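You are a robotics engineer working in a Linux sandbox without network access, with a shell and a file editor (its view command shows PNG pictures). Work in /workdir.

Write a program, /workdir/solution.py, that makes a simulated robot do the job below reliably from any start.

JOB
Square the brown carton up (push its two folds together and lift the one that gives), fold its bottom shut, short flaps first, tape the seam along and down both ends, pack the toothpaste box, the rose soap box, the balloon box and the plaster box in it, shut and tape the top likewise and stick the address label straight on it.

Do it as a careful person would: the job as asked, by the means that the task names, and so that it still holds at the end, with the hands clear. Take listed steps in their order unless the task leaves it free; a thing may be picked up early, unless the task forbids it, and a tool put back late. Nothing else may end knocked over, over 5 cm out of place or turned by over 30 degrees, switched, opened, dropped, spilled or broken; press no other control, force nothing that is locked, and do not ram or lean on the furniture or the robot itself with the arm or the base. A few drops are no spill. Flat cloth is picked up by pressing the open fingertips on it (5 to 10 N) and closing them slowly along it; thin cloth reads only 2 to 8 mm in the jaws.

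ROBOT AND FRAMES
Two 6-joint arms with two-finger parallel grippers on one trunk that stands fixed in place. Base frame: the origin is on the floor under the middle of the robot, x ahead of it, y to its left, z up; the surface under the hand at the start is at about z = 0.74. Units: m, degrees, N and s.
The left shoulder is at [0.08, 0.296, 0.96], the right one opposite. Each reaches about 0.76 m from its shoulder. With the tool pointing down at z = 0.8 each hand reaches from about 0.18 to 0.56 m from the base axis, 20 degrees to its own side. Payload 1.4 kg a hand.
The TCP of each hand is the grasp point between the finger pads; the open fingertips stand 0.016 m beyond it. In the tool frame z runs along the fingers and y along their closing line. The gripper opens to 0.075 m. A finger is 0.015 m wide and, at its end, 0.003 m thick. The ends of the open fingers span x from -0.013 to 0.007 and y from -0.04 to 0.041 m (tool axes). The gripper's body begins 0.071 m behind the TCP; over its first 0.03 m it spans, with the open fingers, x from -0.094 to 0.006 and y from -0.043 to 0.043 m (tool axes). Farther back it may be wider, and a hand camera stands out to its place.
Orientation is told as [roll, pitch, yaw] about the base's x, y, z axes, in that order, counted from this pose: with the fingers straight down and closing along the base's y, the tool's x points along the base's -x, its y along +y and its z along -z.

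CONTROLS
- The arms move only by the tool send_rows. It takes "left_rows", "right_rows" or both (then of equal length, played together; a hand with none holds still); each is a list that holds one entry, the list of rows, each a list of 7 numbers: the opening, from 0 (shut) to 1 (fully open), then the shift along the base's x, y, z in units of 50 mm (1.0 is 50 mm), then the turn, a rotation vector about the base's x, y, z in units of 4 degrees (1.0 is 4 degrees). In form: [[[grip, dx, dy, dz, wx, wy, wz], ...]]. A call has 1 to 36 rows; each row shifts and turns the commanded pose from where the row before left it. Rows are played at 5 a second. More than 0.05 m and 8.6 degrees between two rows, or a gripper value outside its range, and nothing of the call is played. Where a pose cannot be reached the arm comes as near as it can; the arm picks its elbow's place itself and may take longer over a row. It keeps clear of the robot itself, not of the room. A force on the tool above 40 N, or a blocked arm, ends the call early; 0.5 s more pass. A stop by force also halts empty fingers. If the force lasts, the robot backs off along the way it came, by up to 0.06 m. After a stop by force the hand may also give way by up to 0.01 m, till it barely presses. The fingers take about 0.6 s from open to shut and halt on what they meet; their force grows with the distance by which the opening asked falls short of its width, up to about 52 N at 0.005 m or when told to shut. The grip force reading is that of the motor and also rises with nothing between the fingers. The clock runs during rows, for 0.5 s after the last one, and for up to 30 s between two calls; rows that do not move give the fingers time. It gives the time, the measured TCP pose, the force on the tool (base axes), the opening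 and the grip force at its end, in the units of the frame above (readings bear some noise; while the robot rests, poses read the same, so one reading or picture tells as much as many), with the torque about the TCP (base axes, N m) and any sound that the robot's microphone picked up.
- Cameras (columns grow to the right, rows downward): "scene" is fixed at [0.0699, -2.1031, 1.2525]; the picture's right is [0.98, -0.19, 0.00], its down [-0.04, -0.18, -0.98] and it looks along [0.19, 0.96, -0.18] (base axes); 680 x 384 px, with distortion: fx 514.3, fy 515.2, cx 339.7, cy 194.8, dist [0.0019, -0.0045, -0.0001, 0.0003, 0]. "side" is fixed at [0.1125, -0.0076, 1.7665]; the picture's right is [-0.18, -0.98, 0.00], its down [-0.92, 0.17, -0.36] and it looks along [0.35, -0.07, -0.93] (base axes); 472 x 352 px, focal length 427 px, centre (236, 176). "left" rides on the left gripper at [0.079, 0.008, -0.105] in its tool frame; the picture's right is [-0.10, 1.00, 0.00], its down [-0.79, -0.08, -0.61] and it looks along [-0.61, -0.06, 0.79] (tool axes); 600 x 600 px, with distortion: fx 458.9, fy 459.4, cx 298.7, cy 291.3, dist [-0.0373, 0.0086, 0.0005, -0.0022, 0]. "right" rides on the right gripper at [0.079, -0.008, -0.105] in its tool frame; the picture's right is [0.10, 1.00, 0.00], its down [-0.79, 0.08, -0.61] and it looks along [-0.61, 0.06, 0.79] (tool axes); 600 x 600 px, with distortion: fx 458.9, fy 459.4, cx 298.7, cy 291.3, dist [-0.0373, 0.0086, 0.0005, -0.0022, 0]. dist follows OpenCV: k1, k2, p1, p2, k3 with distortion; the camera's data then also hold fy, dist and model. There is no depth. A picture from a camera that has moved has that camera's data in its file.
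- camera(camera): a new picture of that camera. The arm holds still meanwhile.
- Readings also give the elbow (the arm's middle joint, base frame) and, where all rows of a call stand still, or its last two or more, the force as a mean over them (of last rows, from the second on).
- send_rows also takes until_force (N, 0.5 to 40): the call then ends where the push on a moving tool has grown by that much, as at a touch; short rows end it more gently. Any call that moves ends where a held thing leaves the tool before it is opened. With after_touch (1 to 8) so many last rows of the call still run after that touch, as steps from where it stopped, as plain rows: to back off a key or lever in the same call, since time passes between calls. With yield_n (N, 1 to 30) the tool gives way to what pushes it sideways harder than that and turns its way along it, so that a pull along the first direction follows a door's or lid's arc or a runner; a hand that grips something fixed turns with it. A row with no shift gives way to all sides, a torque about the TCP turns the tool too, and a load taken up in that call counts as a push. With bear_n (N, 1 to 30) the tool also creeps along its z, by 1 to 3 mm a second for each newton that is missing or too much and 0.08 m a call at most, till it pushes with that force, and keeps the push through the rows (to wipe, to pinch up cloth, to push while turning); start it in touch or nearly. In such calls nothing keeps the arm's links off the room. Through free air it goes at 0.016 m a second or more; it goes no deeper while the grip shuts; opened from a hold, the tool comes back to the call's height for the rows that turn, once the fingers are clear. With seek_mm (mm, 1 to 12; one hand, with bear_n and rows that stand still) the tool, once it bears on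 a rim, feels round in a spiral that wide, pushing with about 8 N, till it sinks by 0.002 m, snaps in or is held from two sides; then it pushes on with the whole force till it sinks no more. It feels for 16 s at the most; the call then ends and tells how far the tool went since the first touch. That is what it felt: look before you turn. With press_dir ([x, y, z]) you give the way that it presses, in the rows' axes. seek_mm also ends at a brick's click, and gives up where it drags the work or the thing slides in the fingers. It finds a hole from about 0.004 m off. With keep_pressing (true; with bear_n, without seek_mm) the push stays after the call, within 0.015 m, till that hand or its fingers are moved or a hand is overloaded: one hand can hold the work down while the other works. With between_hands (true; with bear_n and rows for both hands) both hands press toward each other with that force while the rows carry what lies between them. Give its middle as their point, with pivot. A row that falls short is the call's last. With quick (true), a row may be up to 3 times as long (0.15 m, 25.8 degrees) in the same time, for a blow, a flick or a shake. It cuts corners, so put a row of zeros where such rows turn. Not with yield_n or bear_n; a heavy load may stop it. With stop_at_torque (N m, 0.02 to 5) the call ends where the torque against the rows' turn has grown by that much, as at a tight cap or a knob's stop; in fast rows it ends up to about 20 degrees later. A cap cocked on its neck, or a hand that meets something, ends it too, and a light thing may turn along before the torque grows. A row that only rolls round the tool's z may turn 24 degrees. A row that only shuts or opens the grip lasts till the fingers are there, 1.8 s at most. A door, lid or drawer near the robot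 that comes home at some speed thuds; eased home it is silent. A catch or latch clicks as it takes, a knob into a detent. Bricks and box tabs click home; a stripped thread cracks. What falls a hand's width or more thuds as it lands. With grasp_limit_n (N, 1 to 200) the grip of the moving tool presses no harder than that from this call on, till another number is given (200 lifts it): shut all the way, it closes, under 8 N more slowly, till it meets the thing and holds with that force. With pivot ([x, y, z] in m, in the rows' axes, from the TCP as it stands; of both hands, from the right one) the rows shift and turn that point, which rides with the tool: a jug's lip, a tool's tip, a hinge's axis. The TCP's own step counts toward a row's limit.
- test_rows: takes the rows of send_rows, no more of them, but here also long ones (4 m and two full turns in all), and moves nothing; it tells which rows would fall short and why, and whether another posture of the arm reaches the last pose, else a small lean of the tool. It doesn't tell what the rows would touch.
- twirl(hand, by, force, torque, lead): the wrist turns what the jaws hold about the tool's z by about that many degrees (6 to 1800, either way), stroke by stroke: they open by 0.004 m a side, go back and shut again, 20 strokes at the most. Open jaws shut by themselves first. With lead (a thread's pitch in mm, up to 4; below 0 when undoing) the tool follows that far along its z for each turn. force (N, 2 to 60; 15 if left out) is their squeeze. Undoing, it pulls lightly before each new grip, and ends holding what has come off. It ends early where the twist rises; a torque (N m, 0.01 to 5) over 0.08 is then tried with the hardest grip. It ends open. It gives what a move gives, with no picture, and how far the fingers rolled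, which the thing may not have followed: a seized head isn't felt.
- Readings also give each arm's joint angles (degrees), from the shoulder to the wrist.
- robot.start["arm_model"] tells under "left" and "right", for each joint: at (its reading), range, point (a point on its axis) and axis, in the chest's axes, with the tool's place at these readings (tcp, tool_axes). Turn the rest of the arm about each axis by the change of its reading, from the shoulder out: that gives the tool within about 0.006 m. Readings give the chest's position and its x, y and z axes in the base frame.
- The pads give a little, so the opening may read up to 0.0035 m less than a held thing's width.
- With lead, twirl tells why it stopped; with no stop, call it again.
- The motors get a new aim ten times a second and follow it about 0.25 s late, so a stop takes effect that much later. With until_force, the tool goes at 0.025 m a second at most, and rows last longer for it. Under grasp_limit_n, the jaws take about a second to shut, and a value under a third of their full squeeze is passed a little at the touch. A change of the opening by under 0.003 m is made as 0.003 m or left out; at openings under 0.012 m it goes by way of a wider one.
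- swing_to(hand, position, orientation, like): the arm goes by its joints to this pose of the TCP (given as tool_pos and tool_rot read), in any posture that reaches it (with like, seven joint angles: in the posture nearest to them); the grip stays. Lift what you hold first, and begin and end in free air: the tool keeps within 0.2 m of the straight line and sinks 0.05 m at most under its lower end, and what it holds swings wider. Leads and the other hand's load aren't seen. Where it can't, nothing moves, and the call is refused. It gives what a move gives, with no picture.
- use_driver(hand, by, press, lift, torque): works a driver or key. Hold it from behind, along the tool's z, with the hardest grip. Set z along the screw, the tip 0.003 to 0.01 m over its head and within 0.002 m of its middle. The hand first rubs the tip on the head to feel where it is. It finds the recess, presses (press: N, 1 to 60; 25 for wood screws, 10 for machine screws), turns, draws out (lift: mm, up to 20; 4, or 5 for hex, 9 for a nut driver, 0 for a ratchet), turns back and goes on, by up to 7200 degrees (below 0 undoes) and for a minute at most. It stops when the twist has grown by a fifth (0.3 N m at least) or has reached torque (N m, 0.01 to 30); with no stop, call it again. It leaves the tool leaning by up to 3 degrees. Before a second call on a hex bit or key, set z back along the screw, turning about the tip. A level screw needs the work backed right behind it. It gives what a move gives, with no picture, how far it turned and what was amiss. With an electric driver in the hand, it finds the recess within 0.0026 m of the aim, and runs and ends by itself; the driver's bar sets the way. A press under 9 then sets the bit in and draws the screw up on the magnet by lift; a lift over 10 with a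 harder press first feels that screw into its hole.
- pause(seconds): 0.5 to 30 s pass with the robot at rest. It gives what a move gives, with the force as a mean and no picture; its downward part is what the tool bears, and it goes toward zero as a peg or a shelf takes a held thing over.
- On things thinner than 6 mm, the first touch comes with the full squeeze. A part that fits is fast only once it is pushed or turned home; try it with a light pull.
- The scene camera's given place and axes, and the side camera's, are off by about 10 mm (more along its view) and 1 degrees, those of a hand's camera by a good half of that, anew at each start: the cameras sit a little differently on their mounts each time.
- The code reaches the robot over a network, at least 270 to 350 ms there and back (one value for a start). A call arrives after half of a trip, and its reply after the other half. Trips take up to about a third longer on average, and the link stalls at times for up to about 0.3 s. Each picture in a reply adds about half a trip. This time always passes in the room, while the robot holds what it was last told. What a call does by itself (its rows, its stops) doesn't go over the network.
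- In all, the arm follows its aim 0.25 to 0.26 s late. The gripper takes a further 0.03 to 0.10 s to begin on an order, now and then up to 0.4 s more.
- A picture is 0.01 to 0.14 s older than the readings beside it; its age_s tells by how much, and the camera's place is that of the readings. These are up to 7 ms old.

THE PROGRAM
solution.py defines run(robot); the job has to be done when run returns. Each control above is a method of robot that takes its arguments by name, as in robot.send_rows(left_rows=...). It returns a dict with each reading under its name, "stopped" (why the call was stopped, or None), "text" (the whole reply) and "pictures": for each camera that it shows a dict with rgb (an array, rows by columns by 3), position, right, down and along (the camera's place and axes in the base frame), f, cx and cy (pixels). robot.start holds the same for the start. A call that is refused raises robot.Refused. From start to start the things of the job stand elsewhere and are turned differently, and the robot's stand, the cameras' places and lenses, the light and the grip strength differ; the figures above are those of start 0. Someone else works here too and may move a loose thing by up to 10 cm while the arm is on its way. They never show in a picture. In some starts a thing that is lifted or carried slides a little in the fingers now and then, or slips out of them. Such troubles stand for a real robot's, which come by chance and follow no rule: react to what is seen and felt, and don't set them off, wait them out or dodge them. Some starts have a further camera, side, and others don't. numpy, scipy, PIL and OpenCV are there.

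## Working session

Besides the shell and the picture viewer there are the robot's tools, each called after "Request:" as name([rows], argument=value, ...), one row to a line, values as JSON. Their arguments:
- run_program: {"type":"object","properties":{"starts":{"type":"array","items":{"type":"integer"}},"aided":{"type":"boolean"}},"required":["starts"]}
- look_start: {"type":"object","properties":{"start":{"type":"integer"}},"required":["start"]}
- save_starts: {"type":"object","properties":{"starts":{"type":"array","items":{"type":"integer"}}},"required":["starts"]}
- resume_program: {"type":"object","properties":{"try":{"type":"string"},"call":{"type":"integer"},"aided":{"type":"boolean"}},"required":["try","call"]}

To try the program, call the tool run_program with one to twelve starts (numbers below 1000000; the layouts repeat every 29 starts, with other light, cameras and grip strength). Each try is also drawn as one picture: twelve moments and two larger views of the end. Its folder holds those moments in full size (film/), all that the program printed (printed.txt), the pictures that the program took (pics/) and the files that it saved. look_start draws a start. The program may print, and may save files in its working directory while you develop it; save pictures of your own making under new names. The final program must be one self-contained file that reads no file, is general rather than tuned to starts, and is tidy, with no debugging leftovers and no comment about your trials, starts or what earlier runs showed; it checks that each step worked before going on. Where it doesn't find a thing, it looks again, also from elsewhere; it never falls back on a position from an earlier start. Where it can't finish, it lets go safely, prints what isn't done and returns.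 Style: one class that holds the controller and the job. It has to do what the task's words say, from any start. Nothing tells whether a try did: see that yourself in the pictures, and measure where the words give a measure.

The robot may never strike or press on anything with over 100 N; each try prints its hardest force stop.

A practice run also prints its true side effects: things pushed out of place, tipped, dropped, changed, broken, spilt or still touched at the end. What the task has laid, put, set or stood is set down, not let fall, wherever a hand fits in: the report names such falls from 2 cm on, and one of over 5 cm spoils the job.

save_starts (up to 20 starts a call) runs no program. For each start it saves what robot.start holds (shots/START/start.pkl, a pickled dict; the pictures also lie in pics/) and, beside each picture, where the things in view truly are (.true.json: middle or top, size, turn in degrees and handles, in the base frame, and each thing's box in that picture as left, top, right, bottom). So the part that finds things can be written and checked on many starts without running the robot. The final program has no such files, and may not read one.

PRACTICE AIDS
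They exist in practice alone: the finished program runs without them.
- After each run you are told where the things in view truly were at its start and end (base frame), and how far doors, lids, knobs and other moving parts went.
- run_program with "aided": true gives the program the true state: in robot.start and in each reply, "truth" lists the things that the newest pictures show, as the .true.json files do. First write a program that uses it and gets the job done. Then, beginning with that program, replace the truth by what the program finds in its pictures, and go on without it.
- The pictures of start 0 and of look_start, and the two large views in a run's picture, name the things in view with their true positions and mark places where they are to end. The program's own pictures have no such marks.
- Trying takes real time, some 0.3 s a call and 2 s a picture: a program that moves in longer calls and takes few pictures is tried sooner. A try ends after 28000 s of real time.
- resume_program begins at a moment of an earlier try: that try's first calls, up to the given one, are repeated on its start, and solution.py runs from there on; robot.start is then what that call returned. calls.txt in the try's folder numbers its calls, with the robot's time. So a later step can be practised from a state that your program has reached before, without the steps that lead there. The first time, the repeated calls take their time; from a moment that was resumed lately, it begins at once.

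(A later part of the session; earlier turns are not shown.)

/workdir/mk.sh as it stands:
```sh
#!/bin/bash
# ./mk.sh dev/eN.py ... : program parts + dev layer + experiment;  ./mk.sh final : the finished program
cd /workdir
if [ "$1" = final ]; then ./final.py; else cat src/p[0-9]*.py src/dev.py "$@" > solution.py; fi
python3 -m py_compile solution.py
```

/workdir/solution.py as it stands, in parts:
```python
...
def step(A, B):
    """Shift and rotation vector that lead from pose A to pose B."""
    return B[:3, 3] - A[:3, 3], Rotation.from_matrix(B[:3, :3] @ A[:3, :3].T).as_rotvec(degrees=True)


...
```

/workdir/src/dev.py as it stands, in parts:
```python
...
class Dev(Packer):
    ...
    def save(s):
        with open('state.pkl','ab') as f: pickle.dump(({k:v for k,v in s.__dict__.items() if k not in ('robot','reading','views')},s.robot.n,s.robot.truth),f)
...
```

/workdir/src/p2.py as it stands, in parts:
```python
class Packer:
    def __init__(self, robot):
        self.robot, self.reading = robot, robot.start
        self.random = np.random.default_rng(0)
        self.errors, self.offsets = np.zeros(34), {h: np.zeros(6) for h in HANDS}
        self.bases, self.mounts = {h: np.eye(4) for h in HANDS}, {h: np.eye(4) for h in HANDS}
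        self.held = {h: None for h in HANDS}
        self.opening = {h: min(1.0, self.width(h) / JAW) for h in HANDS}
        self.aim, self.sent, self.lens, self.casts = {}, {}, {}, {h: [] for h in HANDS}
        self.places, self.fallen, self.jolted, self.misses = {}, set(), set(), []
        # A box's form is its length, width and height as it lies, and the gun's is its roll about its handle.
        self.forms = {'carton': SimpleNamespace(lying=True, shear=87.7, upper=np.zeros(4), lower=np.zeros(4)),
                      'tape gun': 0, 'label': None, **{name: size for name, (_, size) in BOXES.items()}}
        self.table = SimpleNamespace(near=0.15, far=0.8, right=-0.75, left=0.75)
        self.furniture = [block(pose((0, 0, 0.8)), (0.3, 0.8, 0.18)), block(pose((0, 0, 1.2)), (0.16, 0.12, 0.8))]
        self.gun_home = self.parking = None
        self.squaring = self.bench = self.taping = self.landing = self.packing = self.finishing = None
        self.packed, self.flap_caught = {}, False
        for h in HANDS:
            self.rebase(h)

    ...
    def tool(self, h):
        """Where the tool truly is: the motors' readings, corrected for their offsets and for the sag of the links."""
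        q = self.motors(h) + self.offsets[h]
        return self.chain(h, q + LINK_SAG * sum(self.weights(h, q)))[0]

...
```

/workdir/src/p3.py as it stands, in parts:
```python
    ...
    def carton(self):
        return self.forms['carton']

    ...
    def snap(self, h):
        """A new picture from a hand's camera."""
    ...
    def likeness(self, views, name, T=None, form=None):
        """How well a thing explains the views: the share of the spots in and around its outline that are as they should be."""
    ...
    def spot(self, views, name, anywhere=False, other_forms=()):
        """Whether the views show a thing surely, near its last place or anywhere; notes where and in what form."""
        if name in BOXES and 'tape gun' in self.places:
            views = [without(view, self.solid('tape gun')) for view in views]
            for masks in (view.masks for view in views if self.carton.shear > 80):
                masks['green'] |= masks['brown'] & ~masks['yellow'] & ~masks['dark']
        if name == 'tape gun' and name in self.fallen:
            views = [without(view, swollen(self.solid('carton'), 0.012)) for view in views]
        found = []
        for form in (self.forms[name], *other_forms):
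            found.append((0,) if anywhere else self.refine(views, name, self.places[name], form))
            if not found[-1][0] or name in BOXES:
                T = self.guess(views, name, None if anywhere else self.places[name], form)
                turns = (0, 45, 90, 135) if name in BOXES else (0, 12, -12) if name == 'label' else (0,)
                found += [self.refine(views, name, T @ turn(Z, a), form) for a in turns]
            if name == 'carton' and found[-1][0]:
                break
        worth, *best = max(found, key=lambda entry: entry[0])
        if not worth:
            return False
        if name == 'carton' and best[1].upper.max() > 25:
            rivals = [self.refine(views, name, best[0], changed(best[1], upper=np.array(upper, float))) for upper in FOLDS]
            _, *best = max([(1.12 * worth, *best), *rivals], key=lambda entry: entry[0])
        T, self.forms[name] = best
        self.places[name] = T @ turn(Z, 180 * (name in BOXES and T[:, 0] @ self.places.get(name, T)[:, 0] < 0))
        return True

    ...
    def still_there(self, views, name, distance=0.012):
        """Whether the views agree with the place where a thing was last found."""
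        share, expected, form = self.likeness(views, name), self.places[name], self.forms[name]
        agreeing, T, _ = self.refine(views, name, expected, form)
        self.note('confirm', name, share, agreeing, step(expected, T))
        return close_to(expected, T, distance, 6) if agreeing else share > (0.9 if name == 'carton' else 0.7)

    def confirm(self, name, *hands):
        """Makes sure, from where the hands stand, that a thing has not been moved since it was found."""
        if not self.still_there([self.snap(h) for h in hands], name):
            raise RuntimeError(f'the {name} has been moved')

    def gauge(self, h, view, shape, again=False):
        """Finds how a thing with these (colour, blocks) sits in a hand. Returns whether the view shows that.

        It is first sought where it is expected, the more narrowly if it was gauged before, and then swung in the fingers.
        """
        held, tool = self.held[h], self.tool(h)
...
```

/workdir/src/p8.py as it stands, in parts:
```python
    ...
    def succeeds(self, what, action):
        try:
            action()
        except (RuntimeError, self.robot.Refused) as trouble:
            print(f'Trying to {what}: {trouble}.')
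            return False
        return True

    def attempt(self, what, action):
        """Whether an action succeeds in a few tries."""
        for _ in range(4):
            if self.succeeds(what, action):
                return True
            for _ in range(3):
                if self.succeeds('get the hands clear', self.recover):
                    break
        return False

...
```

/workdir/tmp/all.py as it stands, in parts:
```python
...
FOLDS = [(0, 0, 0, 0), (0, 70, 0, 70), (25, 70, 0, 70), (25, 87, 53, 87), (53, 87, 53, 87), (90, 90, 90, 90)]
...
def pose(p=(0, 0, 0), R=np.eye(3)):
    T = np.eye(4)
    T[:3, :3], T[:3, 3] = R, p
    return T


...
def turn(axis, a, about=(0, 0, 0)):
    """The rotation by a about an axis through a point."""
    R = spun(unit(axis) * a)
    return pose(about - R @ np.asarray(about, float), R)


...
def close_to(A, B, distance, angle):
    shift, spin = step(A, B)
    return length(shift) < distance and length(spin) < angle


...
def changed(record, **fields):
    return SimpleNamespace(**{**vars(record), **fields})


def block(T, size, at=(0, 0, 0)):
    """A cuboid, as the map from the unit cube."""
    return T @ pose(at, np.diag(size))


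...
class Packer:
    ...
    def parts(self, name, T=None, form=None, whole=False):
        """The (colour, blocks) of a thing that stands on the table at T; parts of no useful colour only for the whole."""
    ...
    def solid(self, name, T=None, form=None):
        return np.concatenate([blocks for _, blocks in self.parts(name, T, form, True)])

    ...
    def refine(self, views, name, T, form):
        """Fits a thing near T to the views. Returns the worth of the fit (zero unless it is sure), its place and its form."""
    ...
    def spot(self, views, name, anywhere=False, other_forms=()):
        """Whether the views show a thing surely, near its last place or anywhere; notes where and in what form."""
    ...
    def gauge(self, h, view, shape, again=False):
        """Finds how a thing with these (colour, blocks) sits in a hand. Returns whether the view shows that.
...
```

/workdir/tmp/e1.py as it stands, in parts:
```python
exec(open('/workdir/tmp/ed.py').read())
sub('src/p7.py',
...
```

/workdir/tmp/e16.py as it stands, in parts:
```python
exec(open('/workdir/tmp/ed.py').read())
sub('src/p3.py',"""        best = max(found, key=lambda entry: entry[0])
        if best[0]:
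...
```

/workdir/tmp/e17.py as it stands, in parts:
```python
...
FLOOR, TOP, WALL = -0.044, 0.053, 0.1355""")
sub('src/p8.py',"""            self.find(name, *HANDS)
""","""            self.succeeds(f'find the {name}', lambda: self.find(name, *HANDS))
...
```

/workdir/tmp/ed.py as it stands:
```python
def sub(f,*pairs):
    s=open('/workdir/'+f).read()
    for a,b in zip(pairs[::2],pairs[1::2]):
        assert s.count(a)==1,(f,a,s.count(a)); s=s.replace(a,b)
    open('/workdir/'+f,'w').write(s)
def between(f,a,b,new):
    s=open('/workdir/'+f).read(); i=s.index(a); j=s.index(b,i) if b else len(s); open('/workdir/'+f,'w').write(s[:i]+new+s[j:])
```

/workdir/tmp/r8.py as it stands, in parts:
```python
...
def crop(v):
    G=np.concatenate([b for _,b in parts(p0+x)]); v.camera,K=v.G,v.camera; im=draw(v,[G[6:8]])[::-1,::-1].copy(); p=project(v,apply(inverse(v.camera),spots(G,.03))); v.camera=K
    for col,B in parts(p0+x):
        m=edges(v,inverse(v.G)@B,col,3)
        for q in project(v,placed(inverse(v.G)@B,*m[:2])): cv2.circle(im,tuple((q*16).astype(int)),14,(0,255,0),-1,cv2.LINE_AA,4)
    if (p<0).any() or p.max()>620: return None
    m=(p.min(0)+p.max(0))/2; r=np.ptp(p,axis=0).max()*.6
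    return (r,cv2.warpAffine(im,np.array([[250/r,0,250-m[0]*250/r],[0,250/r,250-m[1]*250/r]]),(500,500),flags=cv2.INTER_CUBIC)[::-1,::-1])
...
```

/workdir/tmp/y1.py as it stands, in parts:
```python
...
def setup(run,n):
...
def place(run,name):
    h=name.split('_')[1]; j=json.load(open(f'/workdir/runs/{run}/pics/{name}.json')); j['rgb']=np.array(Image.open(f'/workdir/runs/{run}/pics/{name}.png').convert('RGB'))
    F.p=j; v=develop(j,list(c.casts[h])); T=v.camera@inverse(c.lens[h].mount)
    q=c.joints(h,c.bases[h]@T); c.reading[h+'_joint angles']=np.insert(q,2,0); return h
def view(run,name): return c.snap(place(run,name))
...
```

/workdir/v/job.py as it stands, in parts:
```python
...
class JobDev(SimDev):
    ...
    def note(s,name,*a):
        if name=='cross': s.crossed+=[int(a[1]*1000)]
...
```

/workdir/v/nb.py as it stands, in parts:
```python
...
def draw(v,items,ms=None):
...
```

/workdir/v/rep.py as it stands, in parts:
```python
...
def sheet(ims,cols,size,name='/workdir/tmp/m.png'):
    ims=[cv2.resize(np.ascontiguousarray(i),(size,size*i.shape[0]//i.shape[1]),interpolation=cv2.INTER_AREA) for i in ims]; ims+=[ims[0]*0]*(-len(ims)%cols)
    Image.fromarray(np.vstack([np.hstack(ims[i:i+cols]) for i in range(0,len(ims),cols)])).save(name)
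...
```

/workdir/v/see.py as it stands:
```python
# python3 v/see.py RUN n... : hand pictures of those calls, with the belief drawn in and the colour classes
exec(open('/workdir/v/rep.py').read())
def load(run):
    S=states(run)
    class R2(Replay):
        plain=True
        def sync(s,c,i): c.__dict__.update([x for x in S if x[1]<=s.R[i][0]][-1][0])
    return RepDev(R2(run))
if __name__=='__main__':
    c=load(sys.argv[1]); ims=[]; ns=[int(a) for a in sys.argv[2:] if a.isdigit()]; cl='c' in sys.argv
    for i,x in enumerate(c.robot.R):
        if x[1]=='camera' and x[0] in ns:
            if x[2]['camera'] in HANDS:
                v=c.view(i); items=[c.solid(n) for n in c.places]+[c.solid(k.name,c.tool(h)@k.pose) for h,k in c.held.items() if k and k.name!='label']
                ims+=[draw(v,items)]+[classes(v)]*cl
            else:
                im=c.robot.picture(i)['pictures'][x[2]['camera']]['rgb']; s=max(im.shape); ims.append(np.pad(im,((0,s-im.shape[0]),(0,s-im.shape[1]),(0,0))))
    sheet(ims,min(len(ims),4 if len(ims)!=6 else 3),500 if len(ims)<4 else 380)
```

```bash
cd /workdir && python3 - <<'E'
from PIL import Image
W=Image.new('RGB',(1500,750))
for i,(n,b) in enumerate((('623_left',(230,200,470,440)),('625_left',(270,170,530,430)))):
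    m=Image.open(f'runs/101_start1025/pics/{n}.png').convert('RGB').crop(b).resize((750,750),Image.BICUBIC).point(lambda v:min(255,v*1.8)); W.paste(m,(750*i,0))
W.save('tmp/m1.png')
E
cat > tmp/y3.py <<'E'
exec(open('/workdir/tmp/y1.py').read().split("if __name__=='__main__':\n    setup")[0])
setup('102_start1021',209); run='101_start1021'
band = block(pose((0.094, -0.045, 0.029)) @ turn(Z, -10), (0.118, 0.02, 0.05))
(_, roll), handle, _ = c.parts('tape gun', np.eye(4)); tape=[('orange', np.array([band, *roll])), handle]
P=c.held['right'].pose.copy(); ims=[]
for n in ('234_left','294_left','296_left','298_left','300_left'):
    v=view(run,n); c.held['right'].pose=P.copy(); ims.append(draw(v,[c.solid('tape gun',c.tool('right')@P)])); print(n,c.gauge('right',v,tape))
sheet(ims,5,310)
E
python3 tmp/y3.py; sed -n '/def command/,/def body/p' src/p2.py
```

```text
   #0 gauge [-6 -2 -3] [-0.9  0.2  0. ] n 40 ev 0.82
234_left True
   #0 gauge [-9 -1 -5] [-0.3 -0.2 -0.4] n 33 ev 0.78
294_left True
   #0 gauge [-4 -1 -7] [-0.4 -0.4 -0.4] n 32 ev 0.75
296_left True
   #0 gauge [-10  -3  -3] [-4.6 -0.7 -1.5] n 138 ev 0.91
298_left True
   #0 gauge [-8 -2 -3] [-3.4 -1.6 -0.3] n 145 ev 0.94
300_left True
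    def command(self, h, T):
        """The pose to ask of the robot for the tool to come to rest at T."""
        q = self.reachable(h, T)
        own, load = self.weights(h, q)
        q = q - self.offsets[h] - LINK_SAG * (own + load) - np.degrees(load / MOTOR_STIFFNESS)
        return self.nominal(h, np.clip(q, *(JOINT_RANGE + (0.5, -0.5)).T))[0]

    def pushing(self, h, K, T, force=(0, 0, 0), at=TIP * Z):
        """The aim under which the soft arm rests at T while it pushes with this force, both given in the frame K."""
        q = self.reachable(h, K @ T)
        T, points, axes = self.chain(h, q)
        torques = cross(axes, apply(T, at) - points) @ K[:3, :3] @ force
        return self.chain(h, q + np.degrees(torques / MOTOR_STIFFNESS))[0]

    def body(self, h, q, opening=None):
```

View /workdir/tmp/m1.png

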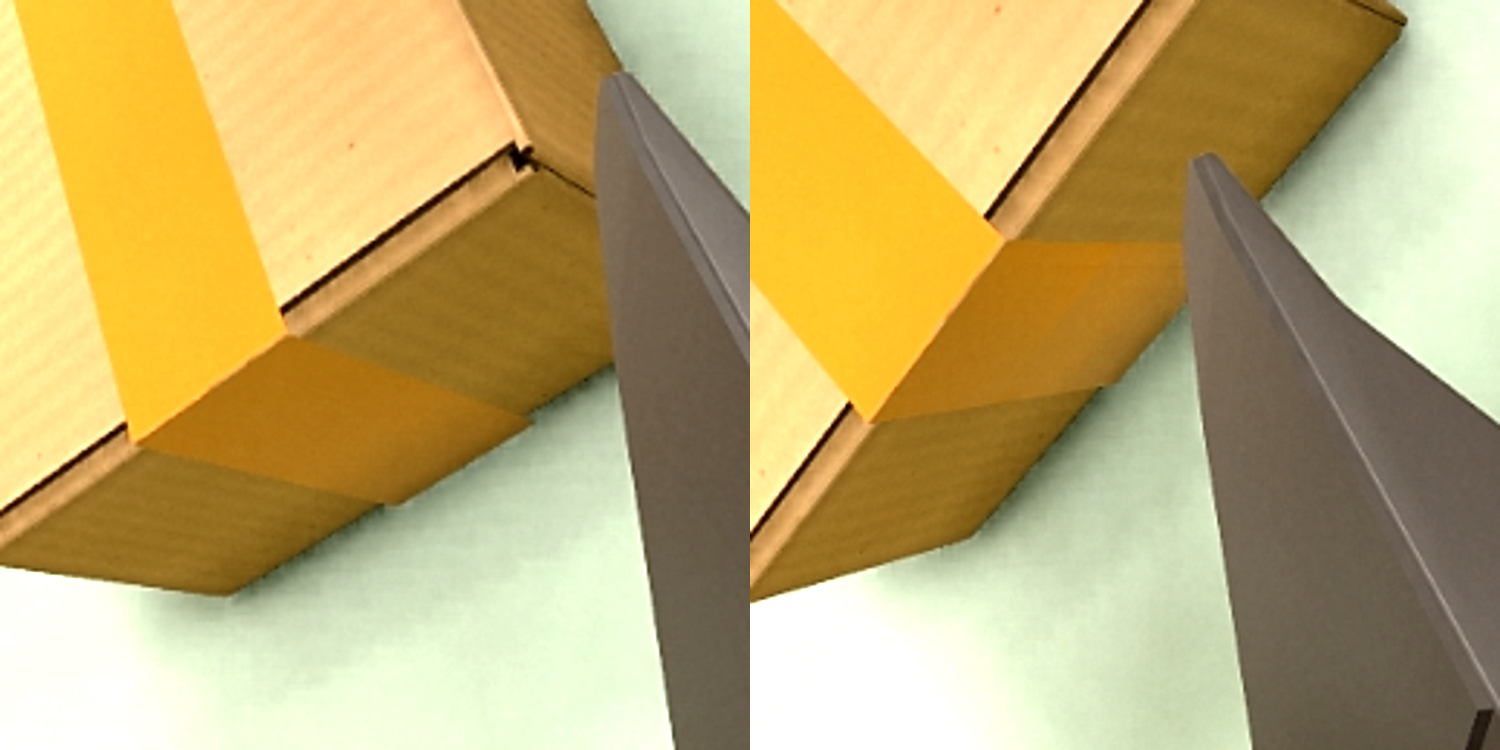

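View /workdir/tmp/m.png

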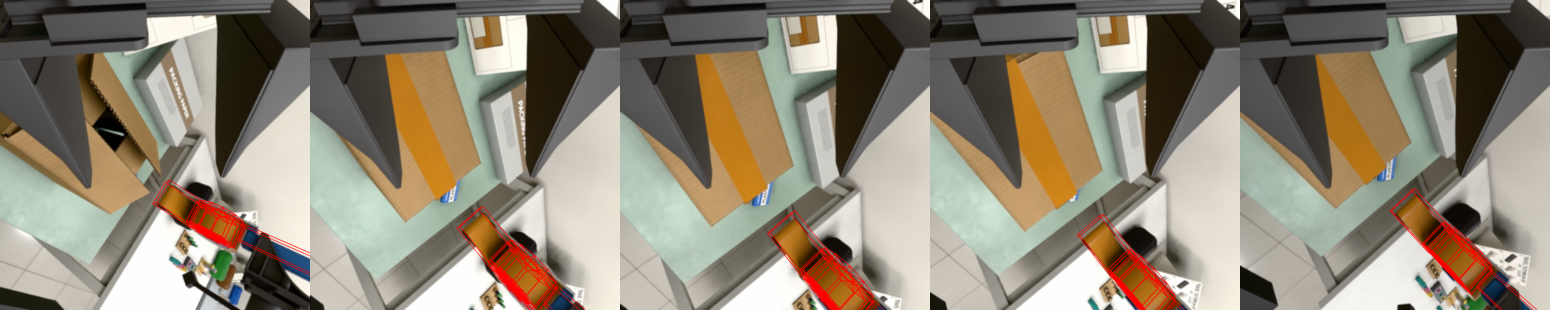

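```bash
cd /workdir && cat > tmp/y2.py <<'E'
exec(open('/workdir/tmp/y1.py').read().split("if __name__=='__main__':\n    setup")[0])
setup('102_start1021',270); run='101_start1021'
c.verbose=False; V=[view(run,'281_right'),view(run,'283_left')]; c.spot(V,'carton')
W=[view(run,n) for n in ('294_left','298_left')]
for up in FOLDS:
    w,T,f=c.refine(V,'carton',c.places['carton'],changed(c.carton,upper=np.array(up,float))); print(up,round(w),f.upper,round(f.shear,1),[round(c.refine([v],'carton',T,f)[0]) for v in W])
E
python3 tmp/y2.py; grep -n "out of reach" -r runs/09*/log.txt runs/100*/log.txt | head -5; python3 - <<'E'
import pickle,glob
n=0
for f in sorted(glob.glob('/workdir/runs/0[89]*/replies.pkl'))+sorted(glob.glob('/workdir/runs/10*/replies.pkl')):
    with open(f,'rb') as g:
        try:
            while True:
                k,name,kw,r=pickle.load(g)
                if 'out of reach' in (r.get('text') or ''):
                    print(f.split('/')[-2],k,[l[:260] for l in r['text'].split('\n') if 'out of reach' in l]); n+=1
        except EOFError: pass
    if n>5: break
E
```

```text
(0, 0, 0, 0) 185 [ 2.5  1.1  8.3 -0.4] 1.2 [0, 0]
(0, 70, 0, 70) 170 [ 0.2 70.   8.8 69.6] -1.9 [0, 0]
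(25, 70, 0, 70) 180 [26.3 70.   8.8 70. ] -1.8 [0, 124]
(25, 87, 53, 87) 168 [27.1 87.  53.5 87. ] 0.7 [0, 0]
(53, 87, 53, 87) 244 [51.1 87.  48.5 87. ] 0.7 [0, 0]
(90, 90, 90, 90) 227 [90. 90. 90. 90.] 1.0 [187, 175]
runs/092_start27/log.txt:171:   >> #424 right hand out of reach, approached as far as the arm can: row 1 (row 1: joint 4 at its end (1 is at the shoulder); short by 0.006 m and 2.0 degrees)
runs/092_start27/log.txt:175:   >> #430 right hand out of reach, approached as far as the arm can: row 2 (row 2: joint 4 at its end (1 is at the shoulder); short by 0.008 m and 0.0 degrees)
runs/092_start27/log.txt:182:   >> #452 right hand out of reach, approached as far as the arm can: row 1 (row 1: joint 4 at its end (1 is at the shoulder); short by 0.008 m and 2.0 degrees)
runs/092_start27/log.txt:186:   >> #458 right hand out of reach, approached as far as the arm can: row 2 (row 2: joint 4 at its end (1 is at the shoulder); short by 0.009 m and 0.0 degrees)
runs/092_start27/log.txt:196:   >> #483 right hand out of reach, approached as far as the arm can: row 1 (row 1: joint 4 at its end (1 is at the shoulder); short by 0.008 m and 2.0 degrees)
080_start0 203 ['left hand out of reach, approached as far as the arm can: row 14 (row 14: the arm would meet the other arm; short by 0.021 m and 7.0 degrees)']
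080_start0 207 ['left hand out of reach, approached as far as the arm can: row 1 (row 1: the arm would meet the other arm; short by 0.005 m and 0.0 degrees)']
080_start0 211 ['left hand out of reach, approached as far as the arm can: row 1 (row 1: the arm would meet the other arm; short by 0.013 m and 0.0 degrees)']
080_start0 215 ['left hand out of reach, approached as far as the arm can: row 1 (row 1: the arm would meet the other arm; short by 0.007 m and 0.0 degrees)']
080_start0 219 ['left hand out of reach, approached as far as the arm can: row 1 (row 1: the arm would meet the other arm; short by 0.013 m and 0.0 degrees)']
080_start13 203 ['left hand out of reach, approached as far as the arm can: row 13 (row 13: the arm would meet the other arm; short by 0.018 m and 6.0 degrees)']
080_start13 207 ['left hand out of reach, approached as far as the arm can: row 2 (row 2: the arm would meet the other arm; short by 0.012 m and 0.0 degrees)']
080_start13 211 ['left hand out of reach, approached as far as the arm can: row 1 (row 1: the arm would meet the other arm; short by 0.013 m and 0.0 degrees)']
080_start13 215 ['left hand out of reach, approached as far as the arm can: row 1 (row 1: the arm would meet the other arm; short by 0.013 m and 0.0 degrees)']
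080_start13 219 ['left hand out of reach, approached as far as the arm can: row 1 (row 1: the arm would meet the other arm; short by 0.013 m and 0.0 degrees)']
```

```bash
cd /workdir && python3 - <<'E'
exec(open('tmp/ed.py').read())
sub('src/p3.py',"""            _, *best = max([(1.12 * worth, *best), *rivals], key=lambda entry: entry[0])
""","""            lead, *rival = max(rivals, key=lambda entry: entry[0])
            if lead > 1.12 * worth:
                if len(views) < 3:
                    return False
                best = rival
""",
'''        """Makes sure, from where the hands stand, that a thing has not been moved since it was found."""
        if not self.still_there([self.snap(h) for h in hands], name):
''','''        """Makes sure, from where the hands stand, that a thing has not been moved since it was found.

        Such close pictures can mislead, so an alarm that a new search did not bear out is not raised again.
        """
        if name in self.alarms and close_to(self.alarms[name], self.places[name], 0.008, 3):
            return
        if not self.still_there([self.snap(h) for h in hands], name):
            self.alarms[name] = self.places[name]
''')
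sub('src/p2.py',"self.places, self.fallen, self.jolted, self.misses = {}, set(), set(), []","self.places, self.alarms, self.fallen, self.jolted, self.misses = {}, {}, set(), set(), []")
sub('src/p8.py','''        for _ in range(4):
            if self.succeeds(what, action):''','''        self.alarms.clear()
        for _ in range(5):
            if self.succeeds(what, action):''')
E
grep -n "self.spot(\|self.confirm(\|still_there(" src/p*.py | cut -c1-170; sed -n '/    def take(/,/    def check_hold\|    def put(/p' src/p4.py | head -60
```

```text
src/p3.py:173:            if len(views) >= least and self.spot(views[-3:], name, anywhere, self.other_forms(name) * unsure):
src/p3.py:222:    def still_there(self, views, name, distance=0.012):
src/p3.py:236:        if not self.still_there([self.snap(h) for h in hands], name):
src/p3.py:295:            if not self.spot(views, name, anywhere=True):
src/p4.py:32:            if not (name in BOXES and self.spot([view], name) or self.still_there([view], name)):
src/p4.py:84:        self.confirm(name, h)
src/p4.py:153:        self.confirm(name, h)
src/p5.py:14:        self.confirm('carton', *HANDS)
src/p5.py:77:        self.confirm('carton', *HANDS)
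src/p5.py:141:        self.confirm('carton', 'left')
src/p5.py:180:        self.confirm('carton', h)
src/p6.py:12:        self.confirm('carton', *HANDS)
src/p6.py:55:            self.confirm('carton', *HANDS)
src/p6.py:93:            self.confirm('carton', *HANDS)
src/p7.py:27:        self.confirm('carton', *HANDS)
src/p7.py:94:            if looked_again or self.still_there([self.snap(h)], 'carton'):
src/p8.py:25:        self.confirm('label', 'left')
    def take(self, name, plan, squeeze=None):
        """Grips a thing in the way that plan() gives and lifts it. Returns the hand."""
        width, force, weight = (self.forms[name][1], 9, 0.5) if name in BOXES else (0.022, 200, 4.7)
        for _ in range(6):
            h, H, opening = plan()
            expected = self.places[name]
            self.bring(**{h: (raised(expected @ H, 0.06), opening)})
            view = self.snap(h)
            if not (name in BOXES and self.spot([view], name) or self.still_there([view], name)):
                self.find(name, h, self.other(h))
            elif close_to(expected, self.places[name], 0.012, 8):
                T, balls = self.places[name] @ H, balls_at(spots(self.solid(name, np.eye(4)), 0.03, 0.9), 0.004)
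                self.go(h, raised(T, 0.04))
                if self.feel(h, T, 10) < 0.008 and self.grip(h, width, squeeze or force):
                    seat = inverse(self.tool(h)) @ self.places.pop(name)
                    self.held[h] = SimpleNamespace(name=name, pose=turn(X, -wrap(bearing(seat[1:3, 1]), 180)) @ seat,
                                                   width=self.width(h), weight=weight, balls=balls, origin=T @ inverse(H))
                    self.go(h, raised(T, 0.06), speed=0.015)
                    self.check_hold(h)
                    return h
                self.misses.append(T)
                self.set_jaws(h, opening)
                self.go(h, raised(T, 0.06))
        raise RuntimeError(f'the {name} cannot be gripped')

    def holds(self, h):
        return self.held[h] is not None and self.width(h) > 0.6 * self.held[h].width

    def check_hold(self, h):
```

```bash
cd /workdir && python3 - <<'E'
exec(open('tmp/ed.py').read())
between('src/p3.py','    def still_there(','    def gauge(','''    def still_there(self, views, name):
        """Whether the views agree with the place where a thing was last found.

        Close pictures can mislead, so an alarm that a new search did not bear out is not raised again.
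        """
        share, expected = self.likeness(views, name), self.places[name]
        agreeing, T, _ = self.refine(views, name, expected, self.forms[name])
        self.note('confirm', name, share, agreeing, step(expected, T))
        if close_to(expected, T, 0.012, 6) if agreeing else share > (0.9 if name == 'carton' else 0.7):
            return True
        if name in self.alarms and close_to(self.alarms[name], expected, 0.008, 3):
            return True
        self.alarms[name] = expected
        return False

    def confirm(self, name, *hands):
        """Makes sure, from where the hands stand, that a thing has not been moved since it was found."""
        if not self.still_there([self.snap(h) for h in hands], name):
            raise RuntimeError(f'the {name} has been moved')

''')
E
(timeout 400 python3 v/job.py 3 2>&1 | tail -3) & (timeout 400 python3 v/job.py 14 2>&1 | tail -3) & wait
cat > tmp/y4.py <<'E'
exec(open('/workdir/tmp/y1.py').read().split("if __name__=='__main__':\n    setup")[0])
setup('102_start1022',187); run='101_start1022'; c.verbose=False; c.alarms={}
for k in range(2):
    V=[view(run,'228_right'),view(run,'230_left')]; c.spot(V,'carton'); place(run,'234_right'); print(c.still_there([view(run,'233_left'),view(run,'234_right')],'carton'))
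setup('102_start1021',270); run='101_start1021'; c.verbose=False
V=[view(run,n) for n in ('281_right','283_left','320_left')]; print(c.spot(V,'carton'),c.carton.upper)
E
python3 tmp/y4.py; ./mk.sh final; wc -l solution.py; diff old/final_101.py solution.py | grep -c '^[<>]'
```

```text
  tape the botto: l-carton -3 lay_strip:1642<tape_seam:1714; r-furn -5 roll:1624<lay_strip:1685; l-reach -6 lay_strip:1641<tape_seam:1714
  pack the ballo: l-reach -5 put:1055<put:40
  tape the top: l-carton -2 lay_strip:1642<tape_seam:1714; r-furn -3 roll:1624<lay_strip:1685
  tape the botto: l-carton -3 lay_strip:1642<tape_seam:1714; r-furn -5 roll:1624<lay_strip:1685; l-reach -6 lay_strip:1641<tape_seam:1714
  pack the ballo: l-reach -5 put:1055<put:40
  tape the top: l-carton -2 lay_strip:1642<tape_seam:1714; r-furn -3 roll:1624<lay_strip:1685
False
True
True [90. 90. 90. 90.]
1938 lines; longest 154
1938 solution.py
29
```

```bash
cd /workdir && cp solution.py old/final_103.py && rm -rf old/src_103 && cp -r src old/src_103
```

```text
(no output)
```

Request:
run_program(starts=[1051,1029,1030,1031,1032,1033])

```text
start 1051: the program ran to its end; ended at 1536 s after 597 calls; force stops 0; side effects: none; picture: runs/103_start1051/film.png
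truly, at the start (base frame, m): brown carton middle [0.499, 0.09, 0.742], turned -113.0 degrees; toothpaste box middle [0.356, 0.324, 0.756], turned -120.0 degrees; brown carton inside top [0.458, 0.107, 0.828], turned -113.0 degrees; rose soap box middle [0.399, 0.479, 0.755], turned 108.0 degrees; balloon box middle [0.55, 0.483, 0.758], turned -98.0 degrees; plaster box middle [0.33, -0.27, 0.753], turned -87.0 degrees; address label middle [0.465, 0.331, 0.815], turned -98.0 degrees; brown carton back bottom flap middle [0.345, -0.029, 0.752], turned to 0.0 degrees (shut 90.0, open 0.0); brown carton back wall middle [0.432, -0.066, 0.752], turned to 178.0 degrees (shut 90.0, open 0.0); brown carton front bottom flap middle [0.412, 0.127, 0.742], turned to 0.0 degrees (shut 90.0, open 0.0); brown carton left bottom flap middle [0.43, 0.158, 0.749], turned to 0.0 degrees (shut 90.0, open 0.0); brown carton back top flap middle [0.518, -0.103, 0.752], turned to 0.0 degrees (shut 90.0, open 0.0); brown carton left wall middle [0.512, 0.122, 0.749], turned to 2.0 degrees (shut 90.0, open 0.0); brown carton front top flap middle [0.585, 0.053, 0.742], turned to 0.0 degrees (shut 90.0, open 0.0); brown carton left top flap middle [0.595, 0.087, 0.749], turned to 0.0 degrees (shut 90.0, open 0.0); label feeder middle [0.491, 0.327, 0.777], turned -98.0 degrees
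truly, at the end (base frame, m): toothpaste box middle [0.511, -0.059, 0.763], turned -89.0 degrees; brown carton inside top [0.475, -0.054, 0.748], turned -85.0 degrees; rose soap box middle [0.452, -0.098, 0.762], turned -85.0 degrees; balloon box middle [0.475, -0.088, 0.796], turned 94.0 degrees; plaster box middle [0.445, -0.004, 0.76], turned -85.0 degrees; address label middle [0.436, -0.056, 0.846], turned -175.0 degrees; label feeder middle [0.491, 0.327, 0.777], turned -98.0 degrees; blue tape gun middle [0.512, -0.286, 0.769], turned 9.0 degrees; brown carton right top flap middle [0.481, -0.132, 0.839], turned to 90.0 degrees (shut 90.0, open 0.0); brown carton back top flap middle [0.431, -0.058, 0.843], turned to 90.2 degrees (shut 90.0, open 0.0)
truly, parts that move: brown carton back bottom flap turns from 90 (shut) to 0 (open) degrees: 0 at the start, -10.5 to 90.3 on the way, 90 at the end; brown carton back wall turns from 90 (shut) to 0 (open) degrees: 178 at the start, 45 to 178 on the way, 90.3 at the end; brown carton front bottom flap turns from 90 (shut) to 0 (open) degrees: 0 at the start, -0.1 to 90.3 on the way, 90 at the end; brown carton left bottom flap turns from 90 (shut) to 0 (open) degrees: 0 at the start, 0 to 127.9 on the way, 89.7 at the end; brown carton back top flap turns from 90 (shut) to 0 (open) degrees: 0 at the start, -2.6 to 90.3 on the way, 90.2 at the end; brown carton left wall turns from 90 (shut) to 0 (open) degrees: 2 at the start, 2 to 135 on the way, 89.7 at the end; brown carton front top flap turns from 90 (shut) to 0 (open) degrees: 0 at the start, -1.3 to 90.3 on the way, 90.2 at the end; brown carton left top flap turns from 90 (shut) to 0 (open) degrees: 0 at the start, 0 to 132.5 on the way, 90 at the end
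Trying to tape the bottom: the arms have no room to cross.
The job is done.

start 1029: the program ran to its end; ended at 1474 s after 603 calls; force stops 0; side effects: none; picture: runs/103_start1029/film.png
truly, at the start (base frame, m): brown carton middle [0.445, 0.116, 0.742], turned -95.0 degrees; toothpaste box middle [0.283, 0.354, 0.756], turned -90.0 degrees; brown carton inside top [0.401, 0.12, 0.828], turned -95.0 degrees; rose soap box middle [0.363, 0.302, 0.755], turned -176.0 degrees; balloon box middle [0.361, 0.451, 0.758], turned 78.0 degrees; plaster box middle [0.328, -0.231, 0.753], turned -86.0 degrees; address label middle [0.49, 0.421, 0.815], turned -97.0 degrees; brown carton back bottom flap middle [0.336, -0.044, 0.752], turned to 0.0 degrees (shut 90.0, open 0.0); brown carton right bottom flap middle [0.336, -0.08, 0.745], turned to -0.0 degrees (shut 90.0, open 0.0); brown carton front bottom flap middle [0.352, 0.125, 0.742], turned to 0.0 degrees (shut 90.0, open 0.0); brown carton back wall middle [0.429, -0.053, 0.752], turned to 178.0 degrees (shut 90.0, open 0.0); brown carton left bottom flap middle [0.359, 0.159, 0.749], turned to 0.0 degrees (shut 90.0, open 0.0); brown carton right wall middle [0.426, -0.088, 0.745], turned to 2.0 degrees (shut 90.0, open 0.0); brown carton left wall middle [0.449, 0.151, 0.749], turned to 2.0 degrees (shut 90.0, open 0.0); brown carton back top flap middle [0.523, -0.062, 0.752], turned to 0.0 degrees (shut 90.0, open 0.0); brown carton front top flap middle [0.539, 0.107, 0.742], turned to 0.0 degrees (shut 90.0, open 0.0)
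truly, at the end (base frame, m): brown carton middle [0.546, -0.038, 0.792], turned -85.0 degrees; toothpaste box middle [0.496, -0.046, 0.763], turned 97.0 degrees; brown carton inside top [0.46, -0.046, 0.748], turned -85.0 degrees; rose soap box middle [0.437, -0.09, 0.762], turned 96.0 degrees; balloon box middle [0.461, -0.079, 0.796], turned 95.0 degrees; plaster box middle [0.428, 0.001, 0.76], turned -83.0 degrees; address label middle [0.421, -0.044, 0.845], turned -174.0 degrees; label feeder middle [0.516, 0.419, 0.777], turned -97.0 degrees; blue tape gun middle [0.46, -0.278, 0.769], turned 0.0 degrees; brown carton right top flap middle [0.467, -0.125, 0.839], turned to 90.0 degrees (shut 90.0, open 0.0); brown carton right wall middle [0.471, -0.168, 0.792], turned to 89.4 degrees (shut 90.0, open 0.0); brown carton back top flap middle [0.416, -0.052, 0.843], turned to 90.3 degrees (shut 90.0, open 0.0)
truly, parts that move: brown carton back bottom flap turns from 90 (shut) to 0 (open) degrees: 0 at the start, -7.1 to 90.3 on the way, 90 at the end; brown carton right bottom flap turns from 90 (shut) to 0 (open) degrees: -0 at the start, -0.1 to 133.3 on the way, 89.7 at the end; brown carton front bottom flap turns from 90 (shut) to 0 (open) degrees: 0 at the start, -0.1 to 90.3 on the way, 90 at the end; brown carton back wall turns from 90 (shut) to 0 (open) degrees: 178 at the start, 45 to 178 on the way, 90.6 at the end; brown carton left bottom flap turns from 90 (shut) to 0 (open) degrees: 0 at the start, 0 to 131.7 on the way, 89.7 at the end; brown carton right wall turns from 90 (shut) to 0 (open) degrees: 2 at the start, 2 to 135 on the way, 89.4 at the end; brown carton left wall turns from 90 (shut) to 0 (open) degrees: 2 at the start, 2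 to 135 on the way, 89.4 at the end; brown carton back top flap turns from 90 (shut) to 0 (open) degrees: 0 at the start, -2 to 90.3 on the way, 90.3 at the end
Trying to pack the balloon box: stopped in row 4 (left hand): the held thing left the tool; the commanded pose is now the measured one.
Trying to pack the balloon box: stopped in row 19 (left hand): the held thing left the tool; the commanded pose is now the measured one.
The job is done.

start 1030: the program ran to its end; ended at 1462 s after 573 calls; force stops 0; side effects: none; picture: runs/103_start1030/film.png
truly, at the start (base frame, m): brown carton middle [0.437, 0.085, 0.742], turned -92.0 degrees; toothpaste box middle [0.37, 0.298, 0.756], turned -88.0 degrees; brown carton inside top [0.392, 0.087, 0.828], turned -92.0 degrees; rose soap box middle [0.462, 0.295, 0.755], turned -83.0 degrees; balloon box middle [0.615, 0.505, 0.758], turned -173.0 degrees; plaster box middle [0.4, -0.263, 0.753], turned -94.0 degrees; address label middle [0.577, 0.325, 0.815], turned -71.0 degrees; brown carton back bottom flap middle [0.337, -0.081, 0.752], turned to 0.0 degrees (shut 90.0, open 0.0); brown carton back wall middle [0.431, -0.084, 0.752], turned to 178.0 degrees (shut 90.0, open 0.0); brown carton front bottom flap middle [0.343, 0.089, 0.742], turned to 0.0 degrees (shut 90.0, open 0.0); brown carton left bottom flap middle [0.348, 0.124, 0.749], turned to 0.0 degrees (shut 90.0, open 0.0); brown carton left wall middle [0.438, 0.12, 0.749], turned to 2.0 degrees (shut 90.0, open 0.0); brown carton back top flap middle [0.525, -0.088, 0.752], turned to 0.0 degrees (shut 90.0, open 0.0); brown carton front top flap middle [0.531, 0.082, 0.742], turned to 0.0 degrees (shut 90.0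, open 0.0); brown carton left top flap middle [0.528, 0.117, 0.749], turned to 0.0 degrees (shut 90.0, open 0.0)
truly, at the end (base frame, m): toothpaste box middle [0.513, -0.123, 0.763], turned 95.0 degrees; brown carton inside top [0.478, -0.121, 0.748], turned -86.0 degrees; rose soap box middle [0.453, -0.173, 0.762], turned -83.0 degrees; balloon box middle [0.474, -0.159, 0.796], turned 94.0 degrees; plaster box middle [0.447, -0.072, 0.76], turned 95.0 degrees; address label middle [0.441, -0.123, 0.845], turned -175.0 degrees; brown carton right top flap middle [0.484, -0.2, 0.839], turned to 90.0 degrees (shut 90.0, open 0.0); blue tape gun middle [0.531, -0.391, 0.769], turned 10.0 degrees; brown carton back top flap middle [0.435, -0.125, 0.843], turned to 90.2 degrees (shut 90.0, open 0.0); label feeder middle [0.601, 0.334, 0.777], turned -71.0 degrees; brown carton back wall middle [0.391, -0.129, 0.792], turned to 90.4 degrees (shut 90.0, open 0.0); brown carton front top flap middle [0.522, -0.118, 0.843], turned to 90.2 degrees (shut 90.0, open 0.0); brown carton back bottom flap middle [0.435, -0.125, 0.742], turned to 90.0 degrees (shut 90.0, open 0.0)
truly, parts that move: brown carton back bottom flap turns from 90 (shut) to 0 (open) degrees: 0 at the start, -9.2 to 90.3 on the way, 90 at the end; brown carton back wall turns from 90 (shut) to 0 (open) degrees: 178 at the start, 45 to 178 on the way, 90.4 at the end; brown carton front bottom flap turns from 90 (shut) to 0 (open) degrees: 0 at the start, -0.1 to 90.3 on the way, 90 at the end; brown carton left bottom flap turns from 90 (shut) to 0 (open) degrees: 0 at the start, 0 to 130.8 on the way, 89.7 at the end; brown carton left wall turns from 90 (shut) to 0 (open) degrees: 2 at the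 start, 2 to 135 on the way, 89.6 at the end; brown carton back top flap turns from 90 (shut) to 0 (open) degrees: 0 at the start, -2 to 90.3 on the way, 90.2 at the end; brown carton front top flap turns from 90 (shut) to 0 (open) degrees: 0 at the start, -1.6 to 90.3 on the way, 90.2 at the end; brown carton left top flap turns from 90 (shut) to 0 (open) degrees: 0 at the start, 0 to 128.4 on the way, 90 at the end
The job is done.

start 1031: the program ran to its end; ended at 1506 s after 583 calls; force stops 0; side effects: none; picture: runs/103_start1031/film.png
truly, at the start (base frame, m): brown carton middle [0.462, -0.055, 0.742], turned -78.0 degrees; toothpaste box middle [0.29, 0.231, 0.756], turned -101.0 degrees; brown carton inside top [0.419, -0.064, 0.828], turned -78.0 degrees; rose soap box middle [0.281, 0.093, 0.755], turned -126.0 degrees; balloon box middle [0.396, 0.215, 0.758], turned 3.0 degrees; plaster box middle [0.312, -0.293, 0.753], turned -99.0 degrees; address label middle [0.498, 0.211, 0.815], turned -77.0 degrees; brown carton front bottom flap middle [0.371, -0.074, 0.742], turned to 0.0 degrees (shut 90.0, open 0.0); brown carton left bottom flap middle [0.367, -0.039, 0.749], turned to 0.0 degrees (shut 90.0, open 0.0); brown carton back bottom flap middle [0.405, -0.24, 0.752], turned to 0.0 degrees (shut 90.0, open 0.0); brown carton left wall middle [0.455, -0.021, 0.749], turned to 2.0 degrees (shut 90.0, open 0.0); label feeder middle [0.524, 0.217, 0.777], turned -77.0 degrees; brown carton right bottom flap middle [0.415, -0.274, 0.745], turned to -0.0 degrees (shut 90.0, open 0.0); brown carton back wall middle [0.496, -0.222, 0.752], turned to 178.0 degrees (shut 90.0, open 0.0); brown carton right wall middle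 [0.504, -0.256, 0.745], turned to 2.0 degrees (shut 90.0, open 0.0); brown carton left top flap middle [0.544, -0.003, 0.749], turned to 0.0 degrees (shut 90.0, open 0.0)
truly, at the end (base frame, m): brown carton middle [0.558, -0.117, 0.792], turned -88.0 degrees; toothpaste box middle [0.506, -0.12, 0.763], turned 93.0 degrees; brown carton inside top [0.472, -0.121, 0.748], turned -88.0 degrees; rose soap box middle [0.446, -0.171, 0.762], turned 96.0 degrees; balloon box middle [0.471, -0.154, 0.796], turned -87.0 degrees; plaster box middle [0.444, -0.069, 0.76], turned -87.0 degrees; address label middle [0.428, -0.124, 0.845], turned -176.0 degrees; blue tape gun middle [0.418, -0.537, 0.769], turned 21.0 degrees; brown carton right top flap middle [0.475, -0.2, 0.839], turned to 90.0 degrees (shut 90.0, open 0.0); brown carton right wall middle [0.477, -0.243, 0.792], turned to 89.4 degrees (shut 90.0, open 0.0); brown carton back top flap middle [0.428, -0.124, 0.843], turned to 90.3 degrees (shut 90.0, open 0.0); label feeder middle [0.523, 0.217, 0.777], turned -78.0 degrees; brown carton back wall middle [0.385, -0.126, 0.792], turned to 90.6 degrees (shut 90.0, open 0.0); brown carton front top flap middle [0.515, -0.119, 0.843], turned to 90.2 degrees (shut 90.0, open 0.0)
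truly, parts that move: brown carton front bottom flap turns from 90 (shut) to 0 (open) degrees: 0 at the start, -0.7 to 90.3 on the way, 90 at the end; brown carton left bottom flap turns from 90 (shut) to 0 (open) degrees: 0 at the start, 0 to 129.3 on the way, 89.7 at the end; brown carton back bottom flap turns from 90 (shut) to 0 (open) degrees: 0 at the start, -7.9 to 90.3 on the way, 90 at the end; brown carton left wall turns from 90 (shut) to 0 (open) degrees: 2 at the start, 2 to 135 on the way, 89.4 at the end; brown carton right bottom flap turns from 90 (shut) to 0 (open) degrees: -0 at the start, -0.1 to 131.5 on the way, 89.7 at the end; brown carton back wall turns from 90 (shut) to 0 (open) degrees: 178 at the start, 45 to 178 on the way, 90.6 at the end; brown carton right wall turns from 90 (shut) to 0 (open) degrees: 2 at the start, 2 to 135 on the way, 89.4 at the end; brown carton left top flap turns from 90 (shut) to 0 (open) degrees: 0 at the start, 0 to 131.4 on the way, 90 at the end
The job is done.

start 1032: the program ran to its end; ended at 1511 s after 610 calls; force stops 0; side effects: none; picture: runs/103_start1032/film.png
truly, at the start (base frame, m): brown carton middle [0.456, -0.032, 0.742], turned -106.0 degrees; toothpaste box middle [0.317, 0.279, 0.756], turned -104.0 degrees; brown carton inside top [0.413, -0.02, 0.828], turned -106.0 degrees; rose soap box middle [0.414, 0.171, 0.755], turned 90.0 degrees; balloon box middle [0.426, 0.287, 0.758], turned -98.0 degrees; plaster box middle [0.377, -0.353, 0.753], turned -103.0 degrees; address label middle [0.526, 0.276, 0.815], turned -82.0 degrees; brown carton back bottom flap middle [0.32, -0.171, 0.752], turned to 0.0 degrees (shut 90.0, open 0.0); brown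 carton front bottom flap middle [0.366, -0.007, 0.742], turned to 0.0 degrees (shut 90.0, open 0.0); brown carton left bottom flap middle [0.379, 0.026, 0.749], turned to 0.0 degrees (shut 90.0, open 0.0); brown carton right bottom flap middle [0.314, -0.205, 0.745], turned to -0.0 degrees (shut 90.0, open 0.0); brown carton back wall middle [0.41, -0.196, 0.752], turned to 178.0 degrees (shut 90.0, open 0.0); brown carton left wall middle [0.466, 0.002, 0.749], turned to 2.0 degrees (shut 90.0, open 0.0); brown carton right wall middle [0.401, -0.23, 0.745], turned to 2.0 degrees (shut 90.0, open 0.0); brown carton back top flap middle [0.501, -0.221, 0.752], turned to 0.0 degrees (shut 90.0, open 0.0); brown carton front top flap middle [0.547, -0.057, 0.742], turned to 0.0 degrees (shut 90.0, open 0.0)
truly, at the end (base frame, m): brown carton middle [0.543, -0.112, 0.792], turned -87.0 degrees; toothpaste box middle [0.493, -0.125, 0.763], turned 92.0 degrees; brown carton inside top [0.456, -0.117, 0.748], turned -87.0 degrees; rose soap box middle [0.432, -0.157, 0.762], turned 90.0 degrees; balloon box middle [0.457, -0.155, 0.796], turned -87.0 degrees; plaster box middle [0.43, -0.066, 0.76], turned -87.0 degrees; address label middle [0.421, -0.125, 0.845], turned -177.0 degrees; blue tape gun middle [0.473, -0.446, 0.769], turned 12.0 degrees; brown carton right top flap middle [0.46, -0.195, 0.839], turned to 90.0 degrees (shut 90.0, open 0.0); brown carton right wall middle [0.463, -0.238, 0.792], turned to 89.8 degrees (shut 90.0, open 0.0); brown carton back top flap middle [0.412, -0.119, 0.843], turned to 90.3 degrees (shut 90.0, open 0.0); label feeder middle [0.552, 0.28, 0.777], turned -82.0 degrees; brown carton back wall middle [0.369, -0.122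, 0.792], turned to 90.2 degrees (shut 90.0, open 0.0); brown carton front top flap middle [0.5, -0.114, 0.843], turned to 90.2 degrees (shut 90.0, open 0.0)
truly, parts that move: brown carton back bottom flap turns from 90 (shut) to 0 (open) degrees: 0 at the start, -7.2 to 90.3 on the way, 90 at the end; brown carton front bottom flap turns from 90 (shut) to 0 (open) degrees: 0 at the start, -1.1 to 90.3 on the way, 90 at the end; brown carton left bottom flap turns from 90 (shut) to 0 (open) degrees: 0 at the start, 0 to 126.6 on the way, 89.7 at the end; brown carton right bottom flap turns from 90 (shut) to 0 (open) degrees: -0 at the start, -0.1 to 132.7 on the way, 89.7 at the end; brown carton back wall turns from 90 (shut) to 0 (open) degrees: 178 at the start, 45 to 178 on the way, 90.2 at the end; brown carton left wall turns from 90 (shut) to 0 (open) degrees: 2 at the start, 2 to 135 on the way, 89.8 at the end; brown carton right wall turns from 90 (shut) to 0 (open) degrees: 2 at the start, 2 to 135 on the way, 89.8 at the end; brown carton back top flap turns from 90 (shut) to 0 (open) degrees: 0 at the start, -2.6 to 90.3 on the way, 90.3 at the end
The job is done.

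start 1033: the program ran to its end; ended at 1469 s after 575 calls; force stops 0; side effects: none; picture: runs/103_start1033/film.png
truly, at the start (base frame, m): brown carton middle [0.524, 0.096, 0.742], turned -111.0 degrees; toothpaste box middle [0.377, 0.254, 0.756], turned -104.0 degrees; brown carton inside top [0.483, 0.112, 0.828], turned -111.0 degrees; rose soap box middle [0.471, 0.326, 0.755], turned -89.0 degrees; balloon box middle [0.426, 0.517, 0.758], turned -173.0 degrees; plaster box middle [0.366, -0.268, 0.753], turned -85.0 degrees; address label middle [0.623, 0.345, 0.815], turned -94.0 degrees; brown carton left bottom flap middle [0.453, 0.161, 0.749], turned to 0.0 degrees (shut 90.0, open 0.0); brown carton front bottom flap middle [0.437, 0.13, 0.742], turned to 0.0 degrees (shut 90.0, open 0.0); blue tape gun middle [0.559, -0.335, 0.769], turned 4.0 degrees; brown carton left wall middle [0.537, 0.128, 0.749], turned to 2.0 degrees (shut 90.0, open 0.0); brown carton right wall middle [0.45, -0.096, 0.745], turned to 2.0 degrees (shut 90.0, open 0.0); brown carton right bottom flap middle [0.366, -0.063, 0.745], turned to -0.0 degrees (shut 90.0, open 0.0); label feeder middle [0.649, 0.344, 0.777], turned -94.0 degrees; brown carton right top flap middle [0.534, -0.128, 0.745], turned to -0.0 degrees (shut 90.0, open 0.0); brown carton back wall middle [0.462, -0.063, 0.752], turned to 178.0 degrees (shut 90.0, open 0.0)
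truly, at the end (base frame, m): brown carton middle [0.531, -0.108, 0.792], turned -87.0 degrees; toothpaste box middle [0.485, -0.118, 0.763], turned -85.0 degrees; brown carton inside top [0.445, -0.113, 0.748], turned -87.0 degrees; rose soap box middle [0.427, -0.158, 0.762], turned 93.0 degrees; balloon box middle [0.448, -0.15, 0.796], turned 92.0 degrees; plaster box middle [0.418, -0.063, 0.76], turned 93.0 degrees; address label middle [0.402, -0.121, 0.846], turned -177.0 degrees; brown carton right top flap middle [0.449, -0.193, 0.839], turned to 90.0 degrees (shut 90.0, open 0.0); brown carton right wall middle [0.451, -0.236, 0.792], turned to 89.4 degrees (shut 90.0, open 0.0); brown carton back top flap middle [0.401, -0.118, 0.843], turned to 90.3 degrees (shut 90.0, open 0.0); brown carton back wall middle [0.358, -0.12, 0.792], turned to 90.6 degrees (shut 90.0, open 0.0); blue tape gun middle [0.559, -0.336, 0.769], turned 3.0 degrees; brown carton front top flap middle [0.488, -0.111, 0.843], turned to 90.2 degrees (shut 90.0, open 0.0)
truly, parts that move: brown carton left bottom flap turns from 90 (shut) to 0 (open) degrees: 0 at the start, 0 to 130.2 on the way, 89.7 at the end; brown carton front bottom flap turns from 90 (shut) to 0 (open) degrees: 0 at the start, -4.1 to 90.3 on the way, 90 at the end; brown carton left wall turns from 90 (shut) to 0 (open) degrees: 2 at the start, 2 to 135 on the way, 89.4 at the end; brown carton right wall turns from 90 (shut) to 0 (open) degrees: 2 at the start, 2 to 135 on the way, 89.4 at the end; brown carton right bottom flap turns from 90 (shut) to 0 (open) degrees: -0 at the start, -0.1 to 130.6 on the way, 89.7 at the end; brown carton right top flap turns from 90 (shut) to 0 (open) degrees: -0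 at the start, -0 to 101.1 on the way, 90 at the end; brown carton back wall turns from 90 (shut) to 0 (open) degrees: 178 at the start, 45 to 178 on the way, 90.6 at the end; brown carton back bottom flap turns from 90 (shut) to 0 (open) degrees: 0 at the start, -9.7 to 90.3 on the way, 90 at the end
The job is done.
```

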